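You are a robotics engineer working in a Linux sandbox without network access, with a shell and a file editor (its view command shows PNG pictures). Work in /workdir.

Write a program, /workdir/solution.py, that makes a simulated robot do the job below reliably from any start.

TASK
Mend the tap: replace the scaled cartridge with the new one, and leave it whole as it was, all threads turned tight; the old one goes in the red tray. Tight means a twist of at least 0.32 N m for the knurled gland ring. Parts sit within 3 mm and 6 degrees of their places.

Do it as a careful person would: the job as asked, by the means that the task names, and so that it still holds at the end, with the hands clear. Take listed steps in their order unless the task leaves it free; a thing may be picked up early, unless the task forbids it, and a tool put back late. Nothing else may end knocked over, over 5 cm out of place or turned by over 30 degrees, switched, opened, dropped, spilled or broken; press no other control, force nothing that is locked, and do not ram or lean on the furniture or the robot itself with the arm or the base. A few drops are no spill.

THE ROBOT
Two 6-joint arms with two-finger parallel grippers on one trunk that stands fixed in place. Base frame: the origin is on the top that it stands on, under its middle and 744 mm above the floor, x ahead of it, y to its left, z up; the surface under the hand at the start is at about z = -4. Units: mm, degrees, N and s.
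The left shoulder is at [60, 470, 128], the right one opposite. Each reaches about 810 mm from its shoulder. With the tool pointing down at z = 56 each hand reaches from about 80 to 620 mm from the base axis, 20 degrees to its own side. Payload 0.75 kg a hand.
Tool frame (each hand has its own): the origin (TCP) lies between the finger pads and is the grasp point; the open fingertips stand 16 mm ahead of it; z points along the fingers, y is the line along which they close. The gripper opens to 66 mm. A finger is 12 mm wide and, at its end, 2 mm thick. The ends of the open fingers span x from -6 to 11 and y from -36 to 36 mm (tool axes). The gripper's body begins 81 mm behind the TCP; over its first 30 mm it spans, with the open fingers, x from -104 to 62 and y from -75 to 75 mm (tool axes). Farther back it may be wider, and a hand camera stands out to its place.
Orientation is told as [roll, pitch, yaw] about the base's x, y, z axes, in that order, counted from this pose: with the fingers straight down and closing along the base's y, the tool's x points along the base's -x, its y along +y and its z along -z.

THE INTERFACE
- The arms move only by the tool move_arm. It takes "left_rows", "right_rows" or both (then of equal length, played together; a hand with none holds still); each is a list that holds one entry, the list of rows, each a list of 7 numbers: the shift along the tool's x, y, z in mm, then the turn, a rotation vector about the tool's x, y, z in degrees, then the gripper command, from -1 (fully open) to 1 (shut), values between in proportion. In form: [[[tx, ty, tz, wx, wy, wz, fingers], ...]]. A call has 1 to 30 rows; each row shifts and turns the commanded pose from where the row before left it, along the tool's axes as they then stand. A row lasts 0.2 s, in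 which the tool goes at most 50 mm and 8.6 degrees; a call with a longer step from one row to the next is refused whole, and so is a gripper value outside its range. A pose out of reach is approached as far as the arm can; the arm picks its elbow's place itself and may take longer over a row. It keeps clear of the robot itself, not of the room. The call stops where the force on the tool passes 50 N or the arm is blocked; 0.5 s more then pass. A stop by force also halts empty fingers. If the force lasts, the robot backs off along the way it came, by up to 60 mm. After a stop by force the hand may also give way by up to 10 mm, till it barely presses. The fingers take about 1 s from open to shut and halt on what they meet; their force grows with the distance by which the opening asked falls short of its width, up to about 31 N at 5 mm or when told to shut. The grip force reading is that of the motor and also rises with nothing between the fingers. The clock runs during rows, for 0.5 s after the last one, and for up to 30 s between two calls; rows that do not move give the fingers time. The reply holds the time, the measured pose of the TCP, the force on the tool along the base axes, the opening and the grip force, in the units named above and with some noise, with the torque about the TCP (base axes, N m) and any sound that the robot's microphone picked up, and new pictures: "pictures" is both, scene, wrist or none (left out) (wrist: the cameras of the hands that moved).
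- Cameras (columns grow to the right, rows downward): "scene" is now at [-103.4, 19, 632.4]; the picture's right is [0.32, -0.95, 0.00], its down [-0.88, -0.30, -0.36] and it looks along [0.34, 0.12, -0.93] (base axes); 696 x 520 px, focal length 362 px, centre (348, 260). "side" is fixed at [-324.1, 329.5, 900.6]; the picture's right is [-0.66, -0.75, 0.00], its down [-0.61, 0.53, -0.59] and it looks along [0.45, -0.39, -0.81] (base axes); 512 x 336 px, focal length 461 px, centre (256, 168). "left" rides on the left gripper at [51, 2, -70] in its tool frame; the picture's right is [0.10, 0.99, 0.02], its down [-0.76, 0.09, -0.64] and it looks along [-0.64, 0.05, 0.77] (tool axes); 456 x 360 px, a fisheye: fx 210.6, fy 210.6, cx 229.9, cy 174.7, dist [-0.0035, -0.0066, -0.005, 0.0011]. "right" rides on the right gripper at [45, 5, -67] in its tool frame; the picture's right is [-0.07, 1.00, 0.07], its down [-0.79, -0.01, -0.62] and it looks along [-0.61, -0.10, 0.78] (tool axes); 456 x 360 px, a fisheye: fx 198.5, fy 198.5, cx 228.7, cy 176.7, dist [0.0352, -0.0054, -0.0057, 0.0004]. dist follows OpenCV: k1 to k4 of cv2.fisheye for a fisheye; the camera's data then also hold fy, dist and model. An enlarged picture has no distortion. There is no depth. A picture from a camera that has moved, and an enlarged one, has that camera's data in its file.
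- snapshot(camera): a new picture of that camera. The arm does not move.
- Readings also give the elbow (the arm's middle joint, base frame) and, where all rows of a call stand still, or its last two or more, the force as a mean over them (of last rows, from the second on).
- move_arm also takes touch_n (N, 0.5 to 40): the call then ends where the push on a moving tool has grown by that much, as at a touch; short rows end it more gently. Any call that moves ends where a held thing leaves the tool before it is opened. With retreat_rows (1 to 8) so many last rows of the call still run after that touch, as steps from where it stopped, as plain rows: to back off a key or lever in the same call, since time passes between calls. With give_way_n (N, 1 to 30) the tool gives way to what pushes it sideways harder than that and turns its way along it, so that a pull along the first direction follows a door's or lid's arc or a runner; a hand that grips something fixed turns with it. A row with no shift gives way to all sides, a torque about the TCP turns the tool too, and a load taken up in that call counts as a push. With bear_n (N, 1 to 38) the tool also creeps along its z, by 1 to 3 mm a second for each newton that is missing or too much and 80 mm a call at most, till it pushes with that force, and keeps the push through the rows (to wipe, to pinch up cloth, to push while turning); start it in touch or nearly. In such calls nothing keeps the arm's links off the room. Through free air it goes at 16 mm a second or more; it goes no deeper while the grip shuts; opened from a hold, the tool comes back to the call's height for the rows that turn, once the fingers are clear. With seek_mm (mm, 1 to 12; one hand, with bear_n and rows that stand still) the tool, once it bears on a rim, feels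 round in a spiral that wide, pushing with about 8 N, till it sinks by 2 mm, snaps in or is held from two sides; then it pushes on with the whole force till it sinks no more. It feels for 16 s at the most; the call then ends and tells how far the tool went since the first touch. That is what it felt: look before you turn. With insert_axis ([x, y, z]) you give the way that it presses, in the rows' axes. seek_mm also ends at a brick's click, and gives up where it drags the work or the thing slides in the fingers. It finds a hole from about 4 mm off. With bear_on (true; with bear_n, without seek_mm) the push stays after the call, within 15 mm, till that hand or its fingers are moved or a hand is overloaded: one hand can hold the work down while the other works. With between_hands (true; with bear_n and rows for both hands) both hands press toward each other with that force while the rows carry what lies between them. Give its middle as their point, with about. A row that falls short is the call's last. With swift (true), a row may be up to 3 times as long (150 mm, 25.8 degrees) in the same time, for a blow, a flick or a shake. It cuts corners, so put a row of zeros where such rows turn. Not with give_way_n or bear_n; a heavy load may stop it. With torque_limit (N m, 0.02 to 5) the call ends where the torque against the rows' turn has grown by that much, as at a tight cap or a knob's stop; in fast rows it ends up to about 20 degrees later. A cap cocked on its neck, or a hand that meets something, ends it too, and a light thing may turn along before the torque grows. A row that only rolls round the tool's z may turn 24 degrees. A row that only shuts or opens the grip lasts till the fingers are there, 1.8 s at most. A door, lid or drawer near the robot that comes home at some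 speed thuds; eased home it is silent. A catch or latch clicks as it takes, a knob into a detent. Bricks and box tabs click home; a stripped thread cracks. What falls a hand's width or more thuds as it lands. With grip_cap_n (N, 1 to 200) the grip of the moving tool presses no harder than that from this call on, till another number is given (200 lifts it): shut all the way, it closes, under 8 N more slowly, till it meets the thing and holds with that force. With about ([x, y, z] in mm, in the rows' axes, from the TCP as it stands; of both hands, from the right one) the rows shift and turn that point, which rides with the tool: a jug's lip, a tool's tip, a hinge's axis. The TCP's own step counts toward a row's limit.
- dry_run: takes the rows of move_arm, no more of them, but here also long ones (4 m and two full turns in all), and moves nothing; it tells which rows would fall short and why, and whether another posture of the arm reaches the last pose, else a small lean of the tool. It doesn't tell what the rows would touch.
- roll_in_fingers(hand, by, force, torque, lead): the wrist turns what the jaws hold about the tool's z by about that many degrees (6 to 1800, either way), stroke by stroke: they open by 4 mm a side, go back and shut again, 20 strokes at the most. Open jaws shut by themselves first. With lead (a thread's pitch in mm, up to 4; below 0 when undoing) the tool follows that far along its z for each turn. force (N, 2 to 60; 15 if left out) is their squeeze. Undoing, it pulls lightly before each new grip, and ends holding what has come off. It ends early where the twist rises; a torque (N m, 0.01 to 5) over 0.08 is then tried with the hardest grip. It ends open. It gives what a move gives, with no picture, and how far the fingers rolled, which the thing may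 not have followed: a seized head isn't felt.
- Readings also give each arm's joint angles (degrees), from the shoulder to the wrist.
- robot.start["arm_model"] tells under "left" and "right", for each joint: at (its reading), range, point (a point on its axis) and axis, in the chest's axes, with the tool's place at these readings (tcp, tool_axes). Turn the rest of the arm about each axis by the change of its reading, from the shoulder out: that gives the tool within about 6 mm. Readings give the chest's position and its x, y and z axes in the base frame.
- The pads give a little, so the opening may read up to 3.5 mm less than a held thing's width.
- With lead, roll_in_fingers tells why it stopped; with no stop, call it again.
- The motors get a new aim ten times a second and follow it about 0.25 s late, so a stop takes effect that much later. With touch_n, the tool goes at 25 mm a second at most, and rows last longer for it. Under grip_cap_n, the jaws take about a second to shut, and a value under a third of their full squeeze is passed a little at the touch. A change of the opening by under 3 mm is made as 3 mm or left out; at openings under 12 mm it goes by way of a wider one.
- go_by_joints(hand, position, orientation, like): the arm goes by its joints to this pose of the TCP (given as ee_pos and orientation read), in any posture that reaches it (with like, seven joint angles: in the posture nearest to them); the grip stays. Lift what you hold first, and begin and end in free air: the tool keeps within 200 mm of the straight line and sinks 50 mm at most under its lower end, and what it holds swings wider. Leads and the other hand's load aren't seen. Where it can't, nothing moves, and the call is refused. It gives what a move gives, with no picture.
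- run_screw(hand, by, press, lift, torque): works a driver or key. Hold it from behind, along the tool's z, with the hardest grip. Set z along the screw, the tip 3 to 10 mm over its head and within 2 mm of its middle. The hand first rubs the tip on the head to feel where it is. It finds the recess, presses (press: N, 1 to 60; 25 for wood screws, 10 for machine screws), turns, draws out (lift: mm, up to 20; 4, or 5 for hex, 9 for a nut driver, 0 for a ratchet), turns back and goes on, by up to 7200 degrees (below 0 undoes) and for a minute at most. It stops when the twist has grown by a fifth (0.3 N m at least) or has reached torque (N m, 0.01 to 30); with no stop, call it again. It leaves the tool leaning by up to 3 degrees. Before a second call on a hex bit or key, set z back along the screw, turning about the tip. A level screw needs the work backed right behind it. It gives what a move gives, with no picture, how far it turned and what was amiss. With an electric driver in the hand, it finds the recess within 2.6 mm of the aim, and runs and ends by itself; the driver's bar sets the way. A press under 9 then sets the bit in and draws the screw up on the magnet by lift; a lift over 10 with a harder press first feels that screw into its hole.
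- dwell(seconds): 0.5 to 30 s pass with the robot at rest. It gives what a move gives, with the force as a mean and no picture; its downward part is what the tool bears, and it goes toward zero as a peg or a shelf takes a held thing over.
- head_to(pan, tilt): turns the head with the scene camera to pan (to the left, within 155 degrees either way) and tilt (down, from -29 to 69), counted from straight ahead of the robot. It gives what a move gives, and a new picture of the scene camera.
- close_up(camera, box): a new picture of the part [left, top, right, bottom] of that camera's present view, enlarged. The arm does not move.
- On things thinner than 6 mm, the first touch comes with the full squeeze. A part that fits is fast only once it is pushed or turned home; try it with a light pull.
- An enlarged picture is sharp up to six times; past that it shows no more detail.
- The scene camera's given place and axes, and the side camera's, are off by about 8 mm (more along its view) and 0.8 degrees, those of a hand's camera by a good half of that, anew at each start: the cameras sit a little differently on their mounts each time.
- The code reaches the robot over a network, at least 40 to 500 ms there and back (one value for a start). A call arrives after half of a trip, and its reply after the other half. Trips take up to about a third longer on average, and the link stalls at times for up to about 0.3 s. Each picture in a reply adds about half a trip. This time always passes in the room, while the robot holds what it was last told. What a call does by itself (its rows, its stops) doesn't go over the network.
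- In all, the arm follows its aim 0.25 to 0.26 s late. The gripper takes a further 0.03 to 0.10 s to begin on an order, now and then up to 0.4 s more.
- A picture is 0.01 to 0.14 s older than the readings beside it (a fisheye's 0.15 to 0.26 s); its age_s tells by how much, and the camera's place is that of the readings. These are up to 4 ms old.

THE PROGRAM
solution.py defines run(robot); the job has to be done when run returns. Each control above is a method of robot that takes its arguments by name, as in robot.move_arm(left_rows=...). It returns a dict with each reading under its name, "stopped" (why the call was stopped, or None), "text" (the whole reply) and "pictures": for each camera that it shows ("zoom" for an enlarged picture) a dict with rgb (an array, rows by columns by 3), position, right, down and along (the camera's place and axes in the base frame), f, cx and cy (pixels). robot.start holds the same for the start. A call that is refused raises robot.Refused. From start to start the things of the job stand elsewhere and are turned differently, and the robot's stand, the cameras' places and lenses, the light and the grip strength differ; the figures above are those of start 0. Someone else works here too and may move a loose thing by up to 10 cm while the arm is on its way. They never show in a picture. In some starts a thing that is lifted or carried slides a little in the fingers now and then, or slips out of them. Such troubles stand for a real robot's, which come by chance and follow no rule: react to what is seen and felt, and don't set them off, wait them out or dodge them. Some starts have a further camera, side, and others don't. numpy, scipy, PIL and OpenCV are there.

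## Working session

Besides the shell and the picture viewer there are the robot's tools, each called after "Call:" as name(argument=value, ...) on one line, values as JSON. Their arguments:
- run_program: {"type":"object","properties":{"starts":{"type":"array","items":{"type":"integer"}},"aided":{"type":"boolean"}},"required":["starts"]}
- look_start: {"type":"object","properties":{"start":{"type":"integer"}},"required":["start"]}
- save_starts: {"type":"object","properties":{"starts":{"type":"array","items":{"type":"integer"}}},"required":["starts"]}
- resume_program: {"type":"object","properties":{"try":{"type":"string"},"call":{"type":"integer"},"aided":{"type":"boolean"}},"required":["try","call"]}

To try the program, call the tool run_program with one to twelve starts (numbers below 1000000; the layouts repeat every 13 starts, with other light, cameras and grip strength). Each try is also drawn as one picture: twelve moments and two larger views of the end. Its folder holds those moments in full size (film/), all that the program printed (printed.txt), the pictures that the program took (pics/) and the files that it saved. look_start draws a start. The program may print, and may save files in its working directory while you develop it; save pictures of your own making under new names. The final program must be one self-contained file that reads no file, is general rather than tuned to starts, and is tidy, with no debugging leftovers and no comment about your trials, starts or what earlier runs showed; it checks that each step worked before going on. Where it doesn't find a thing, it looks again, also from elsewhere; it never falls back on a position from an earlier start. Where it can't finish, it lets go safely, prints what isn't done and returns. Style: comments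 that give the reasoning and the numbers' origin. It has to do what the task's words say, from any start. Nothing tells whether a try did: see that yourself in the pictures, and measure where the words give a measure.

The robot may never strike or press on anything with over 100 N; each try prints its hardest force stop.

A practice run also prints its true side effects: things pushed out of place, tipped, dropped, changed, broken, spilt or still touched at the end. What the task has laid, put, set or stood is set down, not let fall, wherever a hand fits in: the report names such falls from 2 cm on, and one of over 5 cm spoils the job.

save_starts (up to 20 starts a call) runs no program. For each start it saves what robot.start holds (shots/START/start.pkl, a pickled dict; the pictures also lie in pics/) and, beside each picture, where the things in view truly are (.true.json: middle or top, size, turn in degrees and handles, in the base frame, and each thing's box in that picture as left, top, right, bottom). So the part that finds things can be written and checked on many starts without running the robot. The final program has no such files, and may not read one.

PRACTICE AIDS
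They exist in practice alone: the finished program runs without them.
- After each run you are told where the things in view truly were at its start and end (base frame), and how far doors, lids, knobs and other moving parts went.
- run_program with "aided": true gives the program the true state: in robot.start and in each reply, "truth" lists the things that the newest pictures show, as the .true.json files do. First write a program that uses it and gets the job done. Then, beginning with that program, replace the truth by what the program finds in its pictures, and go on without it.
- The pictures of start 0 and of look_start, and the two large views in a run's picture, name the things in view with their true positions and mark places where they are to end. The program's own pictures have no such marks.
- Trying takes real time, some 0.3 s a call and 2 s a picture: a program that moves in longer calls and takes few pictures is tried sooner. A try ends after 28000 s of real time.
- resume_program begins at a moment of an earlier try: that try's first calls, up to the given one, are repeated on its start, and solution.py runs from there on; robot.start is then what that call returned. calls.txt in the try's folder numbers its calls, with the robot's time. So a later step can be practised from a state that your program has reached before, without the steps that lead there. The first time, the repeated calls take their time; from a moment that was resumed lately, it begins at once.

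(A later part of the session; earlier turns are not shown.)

```bash
cd /workdir && wc -l src/*.py dev.py && cat src/10_base.py src/20_picture.py src/40_arm.py
```

```text
   95 src/10_base.py
  157 src/20_picture.py
  102 src/30_tapfit.py
   72 src/35_parts.py
  209 src/40_arm.py
  122 src/50_survey.py
  383 src/60_job.py
  101 dev.py
 1241 total
import itertools

import cv2
import numpy as np
from scipy import ndimage
from scipy.optimize import least_squares
from scipy.spatial.transform import Rotation


class Trouble(Exception):
    """A step did not work."""


# ---------------------------------------------------------------- geometry
# A pose is a 4 x 4 matrix. Lengths are in mm, angles in degrees.

UP = np.array([0.0, 0.0, 1.0])
FINGERS_DOWN = np.diag([-1.0, 1.0, -1.0])  # the tool's axes at orientation 0


def turn(vector):
    return cv2.Rodrigues(np.radians(np.asarray(vector, float)))[0]


def turn_vector(matrix):
    return Rotation.from_matrix(matrix[:3, :3]).as_rotvec(degrees=True)


def pose(place=(0, 0, 0), axes=None):
    out = np.eye(4)
    out[:3, 3] = place
    if axes is not None:
        out[:3, :3] = axes
    return out


def nudge(six):
    """The pose of a shift (first three) and a turn (last three)."""
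    return pose(six[:3], turn(six[3:]))


def inverse(frame):
    return pose(-frame[:3, 3] @ frame[:3, :3], frame[:3, :3].T)


def carry(frame, points):
    return np.asarray(points, float) @ frame[:3, :3].T + frame[:3, 3]


def raised(frame, height):
    return pose(UP * height) @ frame


def spun(frame, angle, about):
    """The frame turned about the vertical through a point."""
    return pose(about, turn(UP * angle)) @ pose(-np.asarray(about)) @ frame


def between(first, last, share):
    spin = turn_vector(inverse(first) @ last)
    return pose(first[:3, 3] + share * (last[:3, 3] - first[:3, 3]),
                first[:3, :3] @ turn(spin * share))


def length(vectors):
    return np.linalg.norm(vectors, axis=-1)


def unit(vectors):
    vectors = np.asarray(vectors, float)
    return vectors / (length(vectors)[..., None] + 1e-12)


def bearing(vector):
    return np.degrees(np.arctan2(vector[1], vector[0]))


def wrapped(angle):
    return (angle + 180.0) % 360.0 - 180.0


def circle(radius, height, angles=np.arange(0, 360, 15)):
    a = np.radians(angles)
    return np.c_[radius * np.cos(a), radius * np.sin(a), np.full(len(a), height)]


def tool_down(place, yaw, lean=0.0):
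    """The tool pointing down, or leaning about the line along which it closes."""
    return pose(place, turn(UP * yaw) @ FINGERS_DOWN @ turn([0, lean, 0]))


def grid(*steps):
    return np.stack(np.meshgrid(*steps, indexing="ij"), -1).reshape(-1, len(steps)).astype(float)


# ---------------------------------------------------------------- pictures

def told_frame(data):
    """A camera's pose as the robot tells it."""
    axes = np.array([data["right"], data["down"], data["along"]]).T
    return pose(data["position"], Rotation.from_matrix(axes).as_matrix())


class Picture:
    """A picture without distortion, scaled so that the grey table is (1, 1, 1)."""

    def __init__(self, data, frame):
        self.frame = frame
        self.f = data["f"]
        self.centre = np.array([data["cx"], data["cy"]]) - 0.5  # counted in pixel middles
        raw = np.asarray(data["rgb"], np.float32)
        self.rgb = cv2.GaussianBlur(raw, (0, 0), 0.8) / self.table_colour(raw)
        self.size = np.array(raw.shape[1::-1])
        hsv = cv2.cvtColor(self.rgb, cv2.COLOR_RGB2HSV)
        self.hue, self.saturation, self.value = hsv.transpose(2, 0, 1)

    @staticmethod
    def table_colour(raw):
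        """The commonest nearly neutral colour; casts reach a saturation of 0.2."""
        colours = cv2.blur(raw, (5, 5))[::4, ::4].reshape(-1, 3) + 1
        top = colours.max(1)
        neutral = (top > 65) & (colours.min(1) > 0.73 * top)
        if neutral.sum() < 100:
            return np.full(3, 140, np.float32)
        colours = colours[neutral]
        tints = colours / colours.sum(1, keepdims=True)
        off = length(tints - np.median(tints, axis=0))
        return np.median(colours[off <= np.median(off)], axis=0)

    def pixels(self, points, frame=None):
        """Where points show; `frame` is the camera's pose in their axes."""
        frame = self.frame if frame is None else frame
        seen = (np.asarray(points, float) - frame[:3, 3]) @ frame[:3, :3]
        return seen[..., :2] / np.maximum(seen[..., 2:], 1.0) * self.f + self.centre

    def rays(self, pixels):
        flat = (np.asarray(pixels, float) - self.centre) / self.f
        return flat @ self.frame[:3, :2].T + self.frame[:3, 2]

    def on_level(self, pixels, height):
        rays = self.rays(pixels)
        return self.frame[:3, 3] + rays * (height - self.frame[2, 3]) / rays[..., 2:]

    def shows(self, pixels, margin=3):
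        return ((pixels >= margin) & (pixels <= self.size - 1 - margin)).all(-1)

    def coloured(self, colour):
        hue, spread, saturation = colour
        return ((abs(wrapped(self.hue - hue)) < spread)
                & (self.saturation > saturation) & (self.value > 0.2))

    def black(self, grow=7):
        """The robot's own parts, with a border."""
        mask = ((self.value < 0.4) & (self.saturation * self.value < 0.1)).astype(np.uint8)
        return cv2.dilate(mask, np.ones((grow, grow), np.uint8))

    def covered(self, solids, frame=None):
        """The mask of convex solids, each given by its points."""
        mask = np.zeros(self.value.shape, np.uint8)
        for points in solids:
            corners = np.clip(self.pixels(points, frame), -9999, 9999).round().astype(np.int32)
            cv2.fillConvexPoly(mask, cv2.convexHull(corners), 1)
        return mask


def sample(image, pixels):
    pixels = np.asarray(pixels, np.float32)
    grid = pixels.reshape(len(pixels), -1, 2)
    values = cv2.remap(image, grid, None, cv2.INTER_LINEAR, borderMode=cv2.BORDER_REPLICATE)
    return values.reshape(pixels.shape[:-1] + image.shape[2:])


# A model's edges are given as points and directions, such that the inside is
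# on the left as the picture shows it. `frame` is the camera's pose in the
# model's axes. An image is either a plane that is greater inside, or in colour.

def line_points(first, last, count):
    """Points along an edge, short of its corners, and its direction at each."""
    first, last = np.array(first, float), np.array(last, float)
    shares = np.linspace(0.05, 0.95, count)[:, None]
    return first + shares * (last - first), np.tile(unit(last - first), (count, 1))


def joined(edges):
    return [np.vstack(column) for column in zip(*edges)]


def edge_normals(picture, points, tangents, frame):
    pixels = picture.pixels(points, frame)
    along = unit(picture.pixels(points + 0.1 * tangents, frame) - pixels)
    return pixels, np.c_[-along[:, 1], along[:, 0]]


def nearby_edges(image, pixels, normals, reach):
    """The outermost clear edge within `reach` pixels along each normal, and its steepness."""
    steps = np.arange(reach + 1, -reach - 1.01, -0.5)
    values = sample(image, pixels[:, None] + normals[:, None] * steps[:, None])
    slopes = 2 * ndimage.gaussian_filter1d(values, 1.5, axis=1, order=1)
    slopes = length(slopes) if image.ndim == 3 else slopes
    clear = slopes[:, 1:-1] >= (0.4 if image.ndim == 3 else 1) * slopes[:, 1:-1].max(1, keepdims=True)
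    best = (clear & (slopes[:, 1:-1] >= slopes[:, 2:])).argmax(1) + 1
    before, peak, after = (slopes[np.arange(len(best)), best + k] for k in (-1, 0, 1))
    fraction = np.clip((before - after) / (2 * (before - 2 * peak + after) - 1e-9), -1, 1)
    return pixels + normals * (steps[best] - 0.5 * fraction)[:, None], peak


def shift_onto(picture, image, edges, frame, shifts, gap):
    """Shifts the model by that one of `shifts` which gives most contrast across its edges."""
    points, tangents = edges
    _, normals = edge_normals(picture, points, tangents, frame)
    pixels = picture.pixels(points + shifts[:, None], frame)
    smooth = cv2.GaussianBlur(image, (0, 0), gap / 2)
    contrast = sample(smooth, pixels - gap * normals) - sample(smooth, pixels + gap * normals)
    contrast = length(contrast) if image.ndim == 3 else contrast
    scores = (np.tanh(2 * contrast) * picture.shows(pixels)).mean(1)
    return pose(-shifts[scores.argmax()]) @ frame


def fit_edges(picture, image, edges_from, frame, spreads, reaches):
    """Refines `frame`, which may be off by about `spreads` (shift and turn of the model).

    Gives the pose, its information matrix and the share of the edge points in
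    view that lie close to the model.
    """
    total = np.zeros(6)
    for reach in reaches:
        points, tangents = edges_from(frame)
        if len(points) < 20:
            return frame, None, 0.0
        pixels, normals = edge_normals(picture, points, tangents, frame)
        found, steepness = nearby_edges(image, pixels, normals, reach)
        use = picture.shows(pixels) & (steepness > 0.025)
        if use.sum() < 20:
            return frame, None, 0.0

        def misses(six):
            off = picture.pixels(points[use], nudge(six) @ frame) - found[use]
            return np.r_[(off * normals[use]).sum(1), (total + six) / spreads]

        # Gauss-Newton steps in which stray edges count ever less.
        six, count = np.zeros(6), use.sum()
        rates = np.array([misses(1e-3 * axis) - misses(six) for axis in np.eye(6)]).T / 1e-3
        for width in reach * np.array([1, 0.5, 0.3, 0.2, 0.2, 0.2]):
            miss = misses(six)
            weights = np.r_[1 / (1 + (miss[:count] / width) ** 2), np.ones(6)]
            information = rates.T * weights @ rates
            six = six - np.linalg.solve(information, rates.T @ (weights * miss))
        close = abs(misses(six)[:count]) < reach / 3
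        frame, total = nudge(six) @ frame, total + six
    return frame, information, close.sum() / picture.shows(pixels).sum()


# ---------------------------------------------------------------- an arm

JOINTS = [0, 1, 3, 4, 5, 6]  # the third of the seven readings is no joint
OPENING = 66.0
STIFFNESS = np.array([0.75, 4.6, 4.0, 0.18, 0.65, 0.18])  # N m per degree that a motor trails


class Arm:
    """Moves one hand to true poses.

    The true joint angles are the motors' plus `offsets`, which the survey
    finds. Friction lets each motor trail its command by up to a degree; these
    lags are learnt for both directions and added to the commands.
    """

    def __init__(self, robot, side):
        self.robot, self.side = robot, side
        model, chest = robot.start["arm_model"][side], np.array(robot.start["chest position"])
        # The left arm's readings are mirrored; counted this way, both arms are alike.
        self.signs = np.array([-1, 1, 1, -1, 1, -1]) if side == "left" else np.ones(6)
        self.at = np.array(model["at"])[JOINTS] * self.signs
        self.ranges = np.array(model["range"])[JOINTS]
        self.points = np.array(model["point"])[JOINTS] + chest
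        self.axes = unit(np.array(model["axis"])[JOINTS]) * self.signs[:, None]
        self.tool_at = pose(model["tcp"] + chest,
                            Rotation.from_matrix(np.array(model["tool_axes"]).T).as_matrix())
        self.shoulder = self.points[1]
        self.offsets = np.zeros(6)
        self.sag = np.array([0, -0.9, 0, 0, -0.2, 0])
        self.friction = np.array([0.1, 0.85, 0.4, 0.14, 0.25, 0.25])
        self.grip = -1.0
        self.note(robot.start)
        self.command = self.read
        self.lens = robot.start["pictures"][side]
        self.told_mount = inverse(self.read) @ told_frame(self.lens)
        self.mount = self.told_mount

    def chain(self, angles):
        """The tool's pose at these joint angles, and its change per degree of each."""
        frame, points, axes = np.eye(4), [], []
        for point, axis, angle in zip(self.points, self.axes, angles - self.at):
            points.append(carry(frame, point))
            axes.append(frame[:3, :3] @ axis)
            spin = turn(axis * angle)
            frame = frame @ pose(point - spin @ point, spin)
        tool = frame @ self.tool_at
        return tool, np.hstack([np.radians(np.cross(axes, tool[:3, 3] - points)), axes]).T

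    def solve(self, goal, angles):
        """Joint angles near `angles` that give the pose, or None."""
        for _ in range(40):
            tool, rates = self.chain(angles)
            miss = np.r_[goal[:3, 3] - tool[:3, 3], turn_vector(goal @ inverse(tool))]
            if abs(miss).max() < 1e-3:
                return angles
            step = np.linalg.lstsq(rates, miss, rcond=1e-4)[0]
            angles = angles + step * min(1, 25 / abs(step).max())
        return None

    def motors_for(self, goal, near):
        angles = self.solve(goal, near + self.offsets)
        if angles is None:
            raise Trouble(f"the {self.side} hand cannot reach {goal[:3, 3].round()}")
        return angles - self.offsets

    @property
    def tool(self):
        return self.chain(self.motors + self.offsets)[0]

    def note(self, reply):
        def reading(name):
            return np.array(reply[f"{self.side}_{name}"], float)

        axes = Rotation.from_euler("xyz", reading("orientation"), degrees=True).as_matrix()
        self.read = pose(reading("ee_pos"), axes @ FINGERS_DOWN)
        told = reading("joint angles")[JOINTS] * self.signs
        solved = self.solve(self.read, told)  # the pose is read more finely than the angles
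        self.motors = told if solved is None else solved
        self.force, self.torque = reading("force"), reading("ft_torque")
        self.width, self.squeeze = float(reading("gripper_width")), float(reading("grasp_force"))
        self.stopped, self.text = reply["stopped"], reply["text"]

    def lag(self):
        aimed = self.solve(self.command, self.motors)
        return np.zeros(6) if aimed is None else aimed - self.motors

    def send(self, commands, **options):
        """Runs through commanded poses, one to a row, till a call is stopped."""
        for first in range(0, len(commands), 30):
            rows = []
            for command in commands[first:first + 30]:
                step = inverse(self.command) @ command
                rows.append([*step[:3, 3].tolist(), *turn_vector(step).tolist(), self.grip])
                self.command = command
            self.note(self.robot.move_arm(**{f"{self.side}_rows": [rows]}, **options))
            if self.stopped:
                self.command = self.read
                if "torque_limit" in options and "torque" in self.stopped:
                    return
                raise Trouble(self.stopped)
            if "out of reach" in self.text:
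                self.by_joints(self.read, self.motors)
                raise Trouble(f"the {self.side} arm fell short")

    def drive(self, postures, load=None, **options):
        """Runs through motor angles, one posture to a row, leading each joint by its lag.

        `load` is the upward force in N that the tool is to exert; it is given,
        be it 0, whenever the tool touches something.
        """
        extra = self.chain(postures[-1])[1][2] * np.degrees(1e-3) * (load or 0) / STIFFNESS
        ways, commands = np.zeros(6), []
        for last, posture in zip([self.motors, *postures], postures):
            ways = np.clip(ways + (posture - last) / self.soft, -1, 1)
            commands.append(self.chain(posture + self.sag + ways * self.friction + extra)[0])
        self.send(commands + commands[-1:], **options)
        if load is None and not self.stopped:
            short = np.clip(postures[-1] - self.motors, -1, 1)
            self.sag = self.sag + self.g1 * short
            self.friction = np.maximum(self.friction + self.g2 * short * ways, 0)

    soft, g1, g2 = 0.2, 0.25, 0.12

    def line(self, goal, step=25.0, **options):
        """Goes straight to a true pose, `step` mm to a row at the most."""
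        start = self.tool
        count = int(max(length(goal[:3, 3] - start[:3, 3]) / step,
                        length(turn_vector(inverse(start) @ goal)) / 6.0)) + 1
        postures = [self.motors]
        for share in np.linspace(0, 1, count + 1)[1:]:
            postures.append(self.motors_for(between(start, goal, share), postures[-1]))
        self.drive(postures[1:], **options)

    def posture_for(self, goal):
        """Motor angles for a true pose, with the elbow up and clear of the joints' ends; or None."""
        heading = bearing(carry(goal, [0, 0, -200]) - self.shoulder)  # of the wrist
        roll = wrapped(heading + 90 - bearing(goal[:3, 1]))
        angles = self.solve(goal, np.array([heading, 10, 100, 0, 70, roll]))
        if angles is None:
            return None
        motors = wrapped(angles - self.offsets)
        inside = (motors > self.ranges[:, 0] + 5).all() and (motors < self.ranges[:, 1] - 5).all()
        return motors if inside and motors[2] > 45 else None  # a straight elbow cannot be steered

    def swing(self, posture, **options):
        """Turns all joints evenly to a posture, in rows of up to 30 mm and 7 degrees."""
        tools = [self.chain(angles)[0] for angles in np.linspace(self.motors, posture, 9)]
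        steps = [inverse(first) @ last for first, last in zip(tools, tools[1:])]
        count = int(8 * max(max(length(s[:3, 3]) / 30, length(turn_vector(s)) / 7) for s in steps)) + 1
        shares = np.r_[0.3, np.arange(1, count), count - 0.3, count] / count  # eased at both ends
        self.drive([self.motors + share * (posture - self.motors) for share in shares], **options)

    def can_run(self, postures):
        """Asks the robot whether it would keep clear of itself on the way through these postures."""
        rows, last, motors = [], self.command, self.motors
        for posture in postures:
            for angles in np.linspace(motors, posture, int(abs(posture - motors).max() / 40) + 2)[1:]:
                tool = self.chain(angles)[0]
                step = inverse(last) @ tool
                rows.append([*step[:3, 3].tolist(), *turn_vector(step).tolist(), self.grip])
                last = tool
            motors = posture
        self.said = self.robot.dry_run(**{f"{self.side}_rows": [rows]})["text"]
        return "fall short" not in self.said

    def settle(self, goal, within):
        """Corrects the tool's place till it is `within` so many mm along its axes.

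        Each move scatters by about 0.8 mm, so the bounds widen from try to try.
        """
        for ease in np.linspace(1, 2.5, 12):
            if length(carry(inverse(goal), self.tool[:3, 3]) / within) < ease:
                return
            self.line(goal, 3.0)

    def roll_to(self, angle, pace, **options):
        """Turns the wrist alone, `pace` degrees to a row at the most."""
        way = angle - self.motors[5]
        rolls = np.linspace(0, way, int(abs(way) / pace) + 2)[1:]
        self.send([self.command @ pose(axes=turn(UP * roll)) for roll in rolls], **options)

    def push(self, goal, most, step=1.5):
        """Works the tool up or down to a pose with up to `most` N; gives the way left."""
        way = np.sign(goal[2, 3] - self.tool[2, 3])
        force = 0.0
        for _ in range(80):
            before = self.tool[2, 3]
            left = (goal[2, 3] - before) * way
            if left < 0.4 or force > most:
                break
            self.line(raised(goal, -way * max(left - step, 0)), 2.0, load=way * force)
            if self.stopped:
                break
            gained = (self.tool[2, 3] - before) * way
            force = max(0.0, force + min(3.0, 3.0 * (0.7 * step - gained)))
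        return (goal[2, 3] - self.tool[2, 3]) * way

    def by_joints(self, goal, posture):
        """Goes to a pose as the motors read it; afterwards the commanded pose is known."""
        angles = Rotation.from_matrix(goal[:3, :3] @ FINGERS_DOWN).as_euler("xyz", degrees=True)
        self.note(self.robot.go_by_joints(hand=self.side, position=goal[:3, 3].tolist(),
                                          orientation=angles.tolist(), like=np.insert(posture * self.signs, 2, 0).tolist()))
        self.command = self.read if self.stopped else goal

    def fingers(self, opening, **options):
        self.grip = float(np.clip(1 - 2 * opening / OPENING, -1, 1))
        self.send([self.command] * 2, **options)
```

```bash
cd /workdir && cat src/60_job.py
```

```text
# ---------------------------------------------------------------- the job

TRAVEL = 185.0  # the TCP's height over the table at which whatever it holds clears the tap
ROLLS = (0, 35, -35, 70, -70, 105, -105, 140, -140)  # of the wrist, in order of preference
STROKE = 150.0  # the wrist rolls from this angle to its negative; its ends are at 180
# The undersides of the gripper's body and of its camera.
HAND = np.vstack([grid(np.linspace(-104, 62, 12), np.linspace(-75, 75, 11), [-81]),
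                  grid([35, 57, 80], [-25, 0, 25], [-55])])
GRASP = [0.9, 1.8, 1.3]  # how far the tool may be off as the fingers shut; they centre it along y
STANDING = [3, 3, 0.5, 0.2, 0.2, 0.01]  # how far a fit may shift and turn a part that stands
LOOSE = [4, 1, 4, 1.5, 6, 0.01]  # and one between the fingers, which hold it along y alone


def grip_on(part, lean):
    """The part's pose in the tool's frame when it is taken as planned.

    The pads bear some 5 mm behind the tips, and their middle lies 2.5 mm off
    the wrist's axis. The ring has to be on that axis to be turned.
    """
    aside = 0 if "ring" in part.name else 2.5
    return pose([aside, 0, TIP - 5]) @ inverse(tool_down(UP * (part.hold + 5), 0, lean))


class Job:
    def __init__(self, robot):
        self.robot = robot
        self.arms = {side: Arm(robot, side) for side in ("left", "right")}
        self.survey = Survey(robot, self.arms)
        self.arm = self.arms["right"]
        self.held = self.grip = None

    # Seeing

    def fit(self, part, frame, shifts, spreads, camera=None):
        """Looks at a part that should be at `frame`; gives its true pose and how well it fits."""
        reach = part.radius + abs(shifts).max() + 4
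        picture = self.survey.close_up(camera or self.arm.side,
                                       carry(frame, np.vstack([circle(reach, -4), circle(reach, part.height + 4)])))
        hidden = self.fingers_in(picture) * (camera is None)
        seen = inverse(frame) @ picture.frame
        seen = shift_onto(picture, picture.rgb, part.edges(picture, seen, hidden), seen, shifts, 4)
        seen, _, share = fit_edges(picture, picture.rgb, lambda eye: part.edges(picture, eye, hidden),
                                   seen, spreads, (10, 7, 5))
        return picture.frame @ inverse(seen), share

    def fingers_in(self, picture):
        solids = [carry(self.arm.tool, solid) for solid in finger_solids(self.arm.width)]
        return cv2.dilate(picture.covered(solids), np.ones((13, 13), np.uint8))

    def see_standing(self, part, slack, camera=None):
        steps = np.linspace(-slack, slack, 31)
        frame, share = self.fit(part, part.frame, grid(steps, steps, [0]), STANDING, camera)
        if share < 0.45:
            raise Trouble(f"{part.name} is not where it was")
        part.frame = pose([*frame[:2, 3], part.frame[2, 3]], part.frame[:3, :3])

    def see_held(self):
        steps = np.arange(-6, 6.1, 0.5)
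        frame, share = self.fit(self.held, self.arm.tool @ self.grip, grid(steps, [0], steps), LOOSE)
        if share > 0.55:
            self.grip = inverse(self.arm.tool) @ frame

    def table_view(self):
        """A close-up of the table between the arms, with both of them out of the way."""
        self.rest(self.arm)
        return self.survey.close_up("scene", grid([-120, 340], [-430, 430], [self.survey.table]))

    def find(self, part):
        """Finds a part that stands on the table."""
        picture = self.table_view()
        mask = picture.coloured(part.colour) if part.colour else picture.value < 0.5
        _, _, stats, middles = cv2.connectedComponentsWithStats(mask.astype(np.uint8))
        for middle, area in zip(middles[1:], stats[1:, cv2.CC_STAT_AREA]):
            place = picture.on_level(middle, self.survey.table + min(part.height, 30) - 3)
            area = area * (carry(inverse(picture.frame), place)[2] / picture.f) ** 2
            if 0.4 < area / (np.pi * (part.radius if part.colour else part.marks[0, 0]) ** 2) < 2.5:
                part.frame = pose([*place[:2], self.survey.table])
                try:
                    return self.see_standing(part, 12, "scene")
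                except Trouble:
                    pass
        raise Trouble(f"{part.name} is nowhere to be seen")

    def free_spots(self):
        """Places on the bare table for a part to wait, best first."""
        picture = self.table_view()
        xs, ys = np.arange(-120, 320, 2), np.arange(-400, 400, 2)
        cells = grid(xs, ys, [self.survey.table])
        pixels = picture.pixels(cells).reshape(len(xs), len(ys), 2)
        steepness = ndimage.gaussian_gradient_magnitude(np.log(sample(picture.rgb, pixels).mean(2) + 0.05), 1)
        bare = ((steepness < 0.035) & (sample(picture.saturation, pixels) < 0.2)
                & (sample(picture.value, pixels) > 0.5) & picture.shows(pixels))
        room = 2 * ndimage.distance_transform_edt(np.pad(bare, 1))[1:-1, 1:-1].ravel()
        from_tap = length(cells - self.survey.tap[:3, 3])
        from_shoulder = length((cells - self.arm.shoulder)[:, :2])
        scores = np.minimum(room, 65) - 0.03 * from_tap
        scores[(room < 42) | (from_tap < 125) | (from_shoulder < 190) | (from_shoulder > 400)] = 0
        spots = []
        while scores.max() > 0 and len(spots) < 6:
            spots.append(cells[scores.argmax()])
            scores[length(cells - spots[-1]) < 30] = 0
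        return spots

    def tray_spot(self):
        self.rest(self.arm)
        picture = self.survey.overview()
        count, labels, stats, _ = cv2.connectedComponentsWithStats(picture.coloured(RED).astype(np.uint8))
        if count < 2:
            raise Trouble("the red tray is nowhere to be seen")
        pixels = np.argwhere(labels == 1 + stats[1:, cv2.CC_STAT_AREA].argmax())[:, ::-1]
        middle = picture.on_level(pixels, self.survey.table + 18).mean(0)
        return np.array([*middle[:2], self.survey.table + 4])

    # Moving

    def nearest_arm(self, place):
        return min(self.arms.values(), key=lambda arm: length(place - arm.shoulder))

    def use(self, arm):
        if arm is not self.arm:
            self.rest(self.arm)
        self.arm = arm

    def rise(self):
        way = self.survey.table + TRAVEL - self.arm.tool[2, 3]
        if way > 5:
            self.arm.line(raised(self.arm.tool, way), 12)

    def rest(self, arm):
        """Parks an arm high and ahead of its shoulder, where it hides nothing."""
        side = np.sign(arm.shoulder[1])
        goal = tool_down([276, side * 391, 330], -side * 20)
        if length(goal[:3, 3] - arm.tool[:3, 3]) > 20:
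            self.rise()
            arm.swing(arm.posture_for(goal))

    def clears_tap(self, tool):
        x, y, z = carry(inverse(self.survey.tap) @ tool, HAND).T / self.survey.scale
        return not (((np.hypot(x, y) < 38) & (z < 142)) | ((abs(x - 50) < 60) & (abs(y) < 22) & (z < 96))).any()

    def go_over(self, places, grips, rolls=ROLLS):
        """Swings over the first place at which the hand can have a part upright; gives its frame and grip."""
        arm = self.arm
        self.rise()
        for place, grip, roll in itertools.product(places, grips, rolls):
            frame = pose(place, turn(UP * (bearing(place - arm.shoulder) - roll)))
            tool = frame @ inverse(grip)
            way = self.survey.table + TRAVEL - tool[2, 3]
            postures = [arm.posture_for(raised(tool, way * share)) for share in (1, 0.5, -0.05)]
            if all(p is not None for p in postures) and self.clears_tap(tool) and arm.can_run(postures):
                arm.swing(postures[0])
                return frame, grip
        raise Trouble(f"the {arm.side} hand cannot get to {np.round(places[:1])}")

    def seat(self, part):
        return self.survey.tap[:3, 3] + UP * part.seat

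    def close_on(self, part, grip):
        self.arm.fingers(0)
        if abs(self.arm.width - part.width + 1) > 3:
            raise Trouble(f"the fingers missed {part.name}")
        self.held = part
        off = carry(inverse(self.arm.tool @ grip), part.frame[:3, 3])
        self.grip = grip @ pose(off * [1, 0, 1])

    def open(self, gap=14):
        part, self.held = self.held, None
        self.arm.line(self.arm.tool, load=0)
        self.arm.fingers(part.width + gap)

    def grasp_in_tap(self, part, leans=(0, -10, -20, -30), rolls=ROLLS):
        self.arm.fingers(OPENING)
        part.frame, grip = self.go_over([self.seat(part)], [grip_on(part, lean) for lean in leans], rolls)
        self.survey.sight(self.arm.side)
        part.frame[:3, 3] = self.seat(part)
        goal = part.frame @ inverse(grip)
        self.arm.line(goal, 8)
        self.arm.settle(goal, GRASP)
        self.close_on(part, grip)
        return goal

    def pull(self, goal, way):
        if self.arm.push(raised(goal, way), 25, 2.5) > 3:
            raise Trouble(f"{self.held.name} does not come off")
        self.rise()
        self.see_held()

    def pick_up(self, part, leans=(0, 10, -10, 20, -20, 30)):
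        self.find(part)
        self.arm.fingers(OPENING)
        part.frame, grip = self.go_over([part.frame[:3, 3]], [grip_on(part, lean) for lean in leans])
        self.arm.line(raised(part.frame @ inverse(grip), 72 - part.hold), 20)
        self.see_standing(part, 12)
        self.arm.line(raised(part.frame @ inverse(grip), part.height + 6 - part.hold), 10)
        self.see_standing(part, 5)
        self.arm.line(part.frame @ inverse(grip), 6)
        self.arm.settle(part.frame @ inverse(grip), GRASP)
        self.see_standing(part, 4)
        self.close_on(part, grip)
        self.arm.line(raised(self.arm.tool, 12), 4)
        self.see_held()

    def set_down(self, places):
        frame, _ = self.go_over(places, [self.grip])
        self.arm.line(raised(frame @ inverse(self.grip), 18), 15)
        self.see_held()
        goal = frame @ inverse(self.grip)
        self.arm.line(raised(goal, 4), 5)
        if self.arm.push(raised(goal, -6), 4) < 0.5:
            raise Trouble(f"there is nothing under {self.held.name}")
        self.held.frame = frame
        self.open()
        self.rise()

    def offer(self, height, rolls=ROLLS):
        """Brings the held part onto the tap's axis, `height` over its seat; gives the tool's pose at the seat."""
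        frame, _ = self.go_over([self.seat(self.held)], [self.grip], rolls)
        self.survey.sight(self.arm.side)
        self.see_held()
        frame[:3, 3] = self.seat(self.held)
        goal = frame @ inverse(self.grip)
        self.arm.line(raised(goal, height * self.survey.scale), 6)
        self.arm.settle(raised(goal, height * self.survey.scale), [0.6, 0.6, 2])
        self.see_held()
        return goal

    def regrip_ring(self, roll, height):
        self.open()
        self.arm.roll_to(roll, 22)
        self.ring.frame[:3, 3] = self.seat(self.ring) + UP * height
        grip = grip_on(self.ring, 0)
        self.arm.settle(self.ring.frame @ inverse(grip), GRASP)
        self.close_on(self.ring, grip)

    # The steps

    def look_round(self):
        survey = self.survey
        for arm in self.arms.values():
            self.rest(arm)
            arm.by_joints(arm.command, arm.motors)
        for survey.first_guess in tap_guesses(survey.overview(0), survey.table):
            survey.tap = survey.first_guess
            if survey.sight("scene", with_knob=True, rough=True):
                break
        else:
            raise Trouble("the tap is nowhere to be seen")
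        self.near = self.nearest_arm(survey.tap[:3, 3])
        far, = (arm for arm in self.arms.values() if arm is not self.near)
        # Views as distance short of the tap, height, roll and lean.
        for arm, views in ((far, [(60, 220, 0, -20), (0, 175, 0, -20)]),
                           (self.near, [(0, 230, 60, 0), (0, 185, -70, 0), (0, 180, 60, 0)])):
            self.use(arm)
            heading = bearing(survey.tap[:3, 3] - arm.shoulder)
            tap_seen, fingers_seen = 0, False
            for back, height, roll, lean in views:
                place = survey.on_tap(UP * height) - circle(back, 0, [heading])[0]
                posture = arm.posture_for(tool_down(place, heading - roll, lean))
                if posture is not None and arm.can_run([posture]):
                    arm.swing(posture)
                    fingers_seen = fingers_seen or survey.sight_fingers(arm)
                    tap_seen += survey.sight(arm.side, with_knob=True, rough=True)
            if not (tap_seen and fingers_seen):
                raise Trouble(f"the {arm.side} hand's camera does not make out the tap and the fingers")
        self.knob, self.ring, self.old, self.new = parts_at(survey.scale)

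    def pull_knob(self):
        spots = self.free_spots()
        self.pull(self.grasp_in_tap(self.knob), 18)
        self.set_down(spots)

    def undo_ring(self):
        spots = self.free_spots()
        self.grasp_in_tap(self.ring, [0], [STROKE])
        for stroke in range(1, 11):
            self.arm.roll_to(STROKE - 20, 5)
            self.arm.roll_to(-STROKE, 20)
            if stroke >= 4:
                tool = self.arm.tool
                if self.arm.push(raised(tool, 6), 5, 2) < 2:
                    break
                self.arm.line(tool, load=0)
            self.regrip_ring(STROKE, min(7, 1.5 * stroke * STROKE / 180))
        else:
            raise Trouble("the gland ring does not come free")
        self.pull(pose([*self.seat(self.ring)[:2], self.arm.tool[2, 3]], self.arm.tool[:3, :3]), 15)
        self.set_down(spots)

    def loosen_old(self):
        """Rocks the old cartridge up till its O-ring is out of the bore, 18 mm over its seat.

        The O-ring holds about as hard as the pads do, so a straight pull may
        slip off. Rocked, it walks out under a light pull, but the pads walk
        up its neck too and have to go down to the flange for a new grip.
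        """
        arm, old = self.arm, self.old
        seated = self.grasp_in_tap(old)

        def risen():
            return arm.tool[2, 3] - seated[2, 3]

        height = 0
        for _ in range(10):
            for lead in (8, 10, 12, 14):
                arm.line(raised(seated, min(risen(), 7) + lead), 2, load=0)
                arm.send([pose(old.frame[:3, 0] * way) @ arm.command for way in [9, 9, -9, -9] * 2 + [0]])
                if risen() > min(height + 5, 18):
                    break
            arm.line(raised(seated, min(risen(), 15)), 1, load=0)
            self.open(5)
            arm.push(raised(seated, -6), 5)
            before, height = height, risen() + 3.3  # the tips stand on the flange
            say('flange at', height);saytruth()
            if height > 16 or 13 < height < before + 1.5:
                break
            arm.line(raised(seated, height - 2), load=0)
            self.close_on(old, self.grip)
        else:
            raise Trouble("the old cartridge does not come loose")
        old.seat += height
        self.rise()

    def bin_old(self):
        spot = self.tray_spot()
        self.use(self.nearest_arm(spot))
        self.pull(self.grasp_in_tap(self.old), 18)
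        self.set_down([spot])

    def insert_new(self):
        self.use(self.near)
        self.pick_up(self.new)
        goal = self.offer(34)
        arm = self.arm
        say('left', arm.push(raised(goal, 20), 6))
        for _ in range(3):
            left = arm.push(raised(goal, -3.3), 28, 2.5)
            say('left', left)
            if left < 1.5:
                break
            arm.line(arm.tool, load=-15)
            arm.send([pose(goal[:3, 0] * way) @ arm.command for way in [6, 6, -6, -6] * 2 + [0]])
        self.open()
        self.rise()

    def screw_ring(self):
        self.pick_up(self.ring, [0])
        goal = self.offer(30, [-STROKE])
        self.ring.frame = goal @ self.grip
        say('left', self.arm.push(raised(goal, 3), 6))
        for stroke in range(1, 10):
            self.arm.roll_to(STROKE, 10, torque_limit=0.2)
            if self.arm.stopped:
                break
            self.regrip_ring(-STROKE, max(0, 7 - 1.5 * stroke * STROKE / 180))
        self.regrip_ring(-STROKE, 0)
        for _ in range(20):
            self.arm.send([self.arm.command @ pose(axes=turn([0, 0, 3]))])
            if abs(self.arm.torque[2]) > 0.58:
                break
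        self.open()
        self.rise()

    def push_knob(self):
        self.pick_up(self.knob)
        goal = self.offer(19)
        say('left', self.arm.push(raised(goal, 9), 6))
        self.see_held()
        say('left', self.arm.push(raised(goal, -2), 12))
        self.open()
        self.rise()
        self.table_view()


STEPS = ["look_round", "pull_knob", "undo_ring", "loosen_old", "bin_old", "insert_new", "screw_ring", "push_knob"]


def run(robot):
    job = thaw(robot) if 'STATE' in globals() else Job(robot)
    JOB.append(job)
    for step in STEPS[STEPS.index(globals().get('STEP') or STEPS[0]):]:
        mark(step)
        getattr(job, step)()
        saytruth()
```

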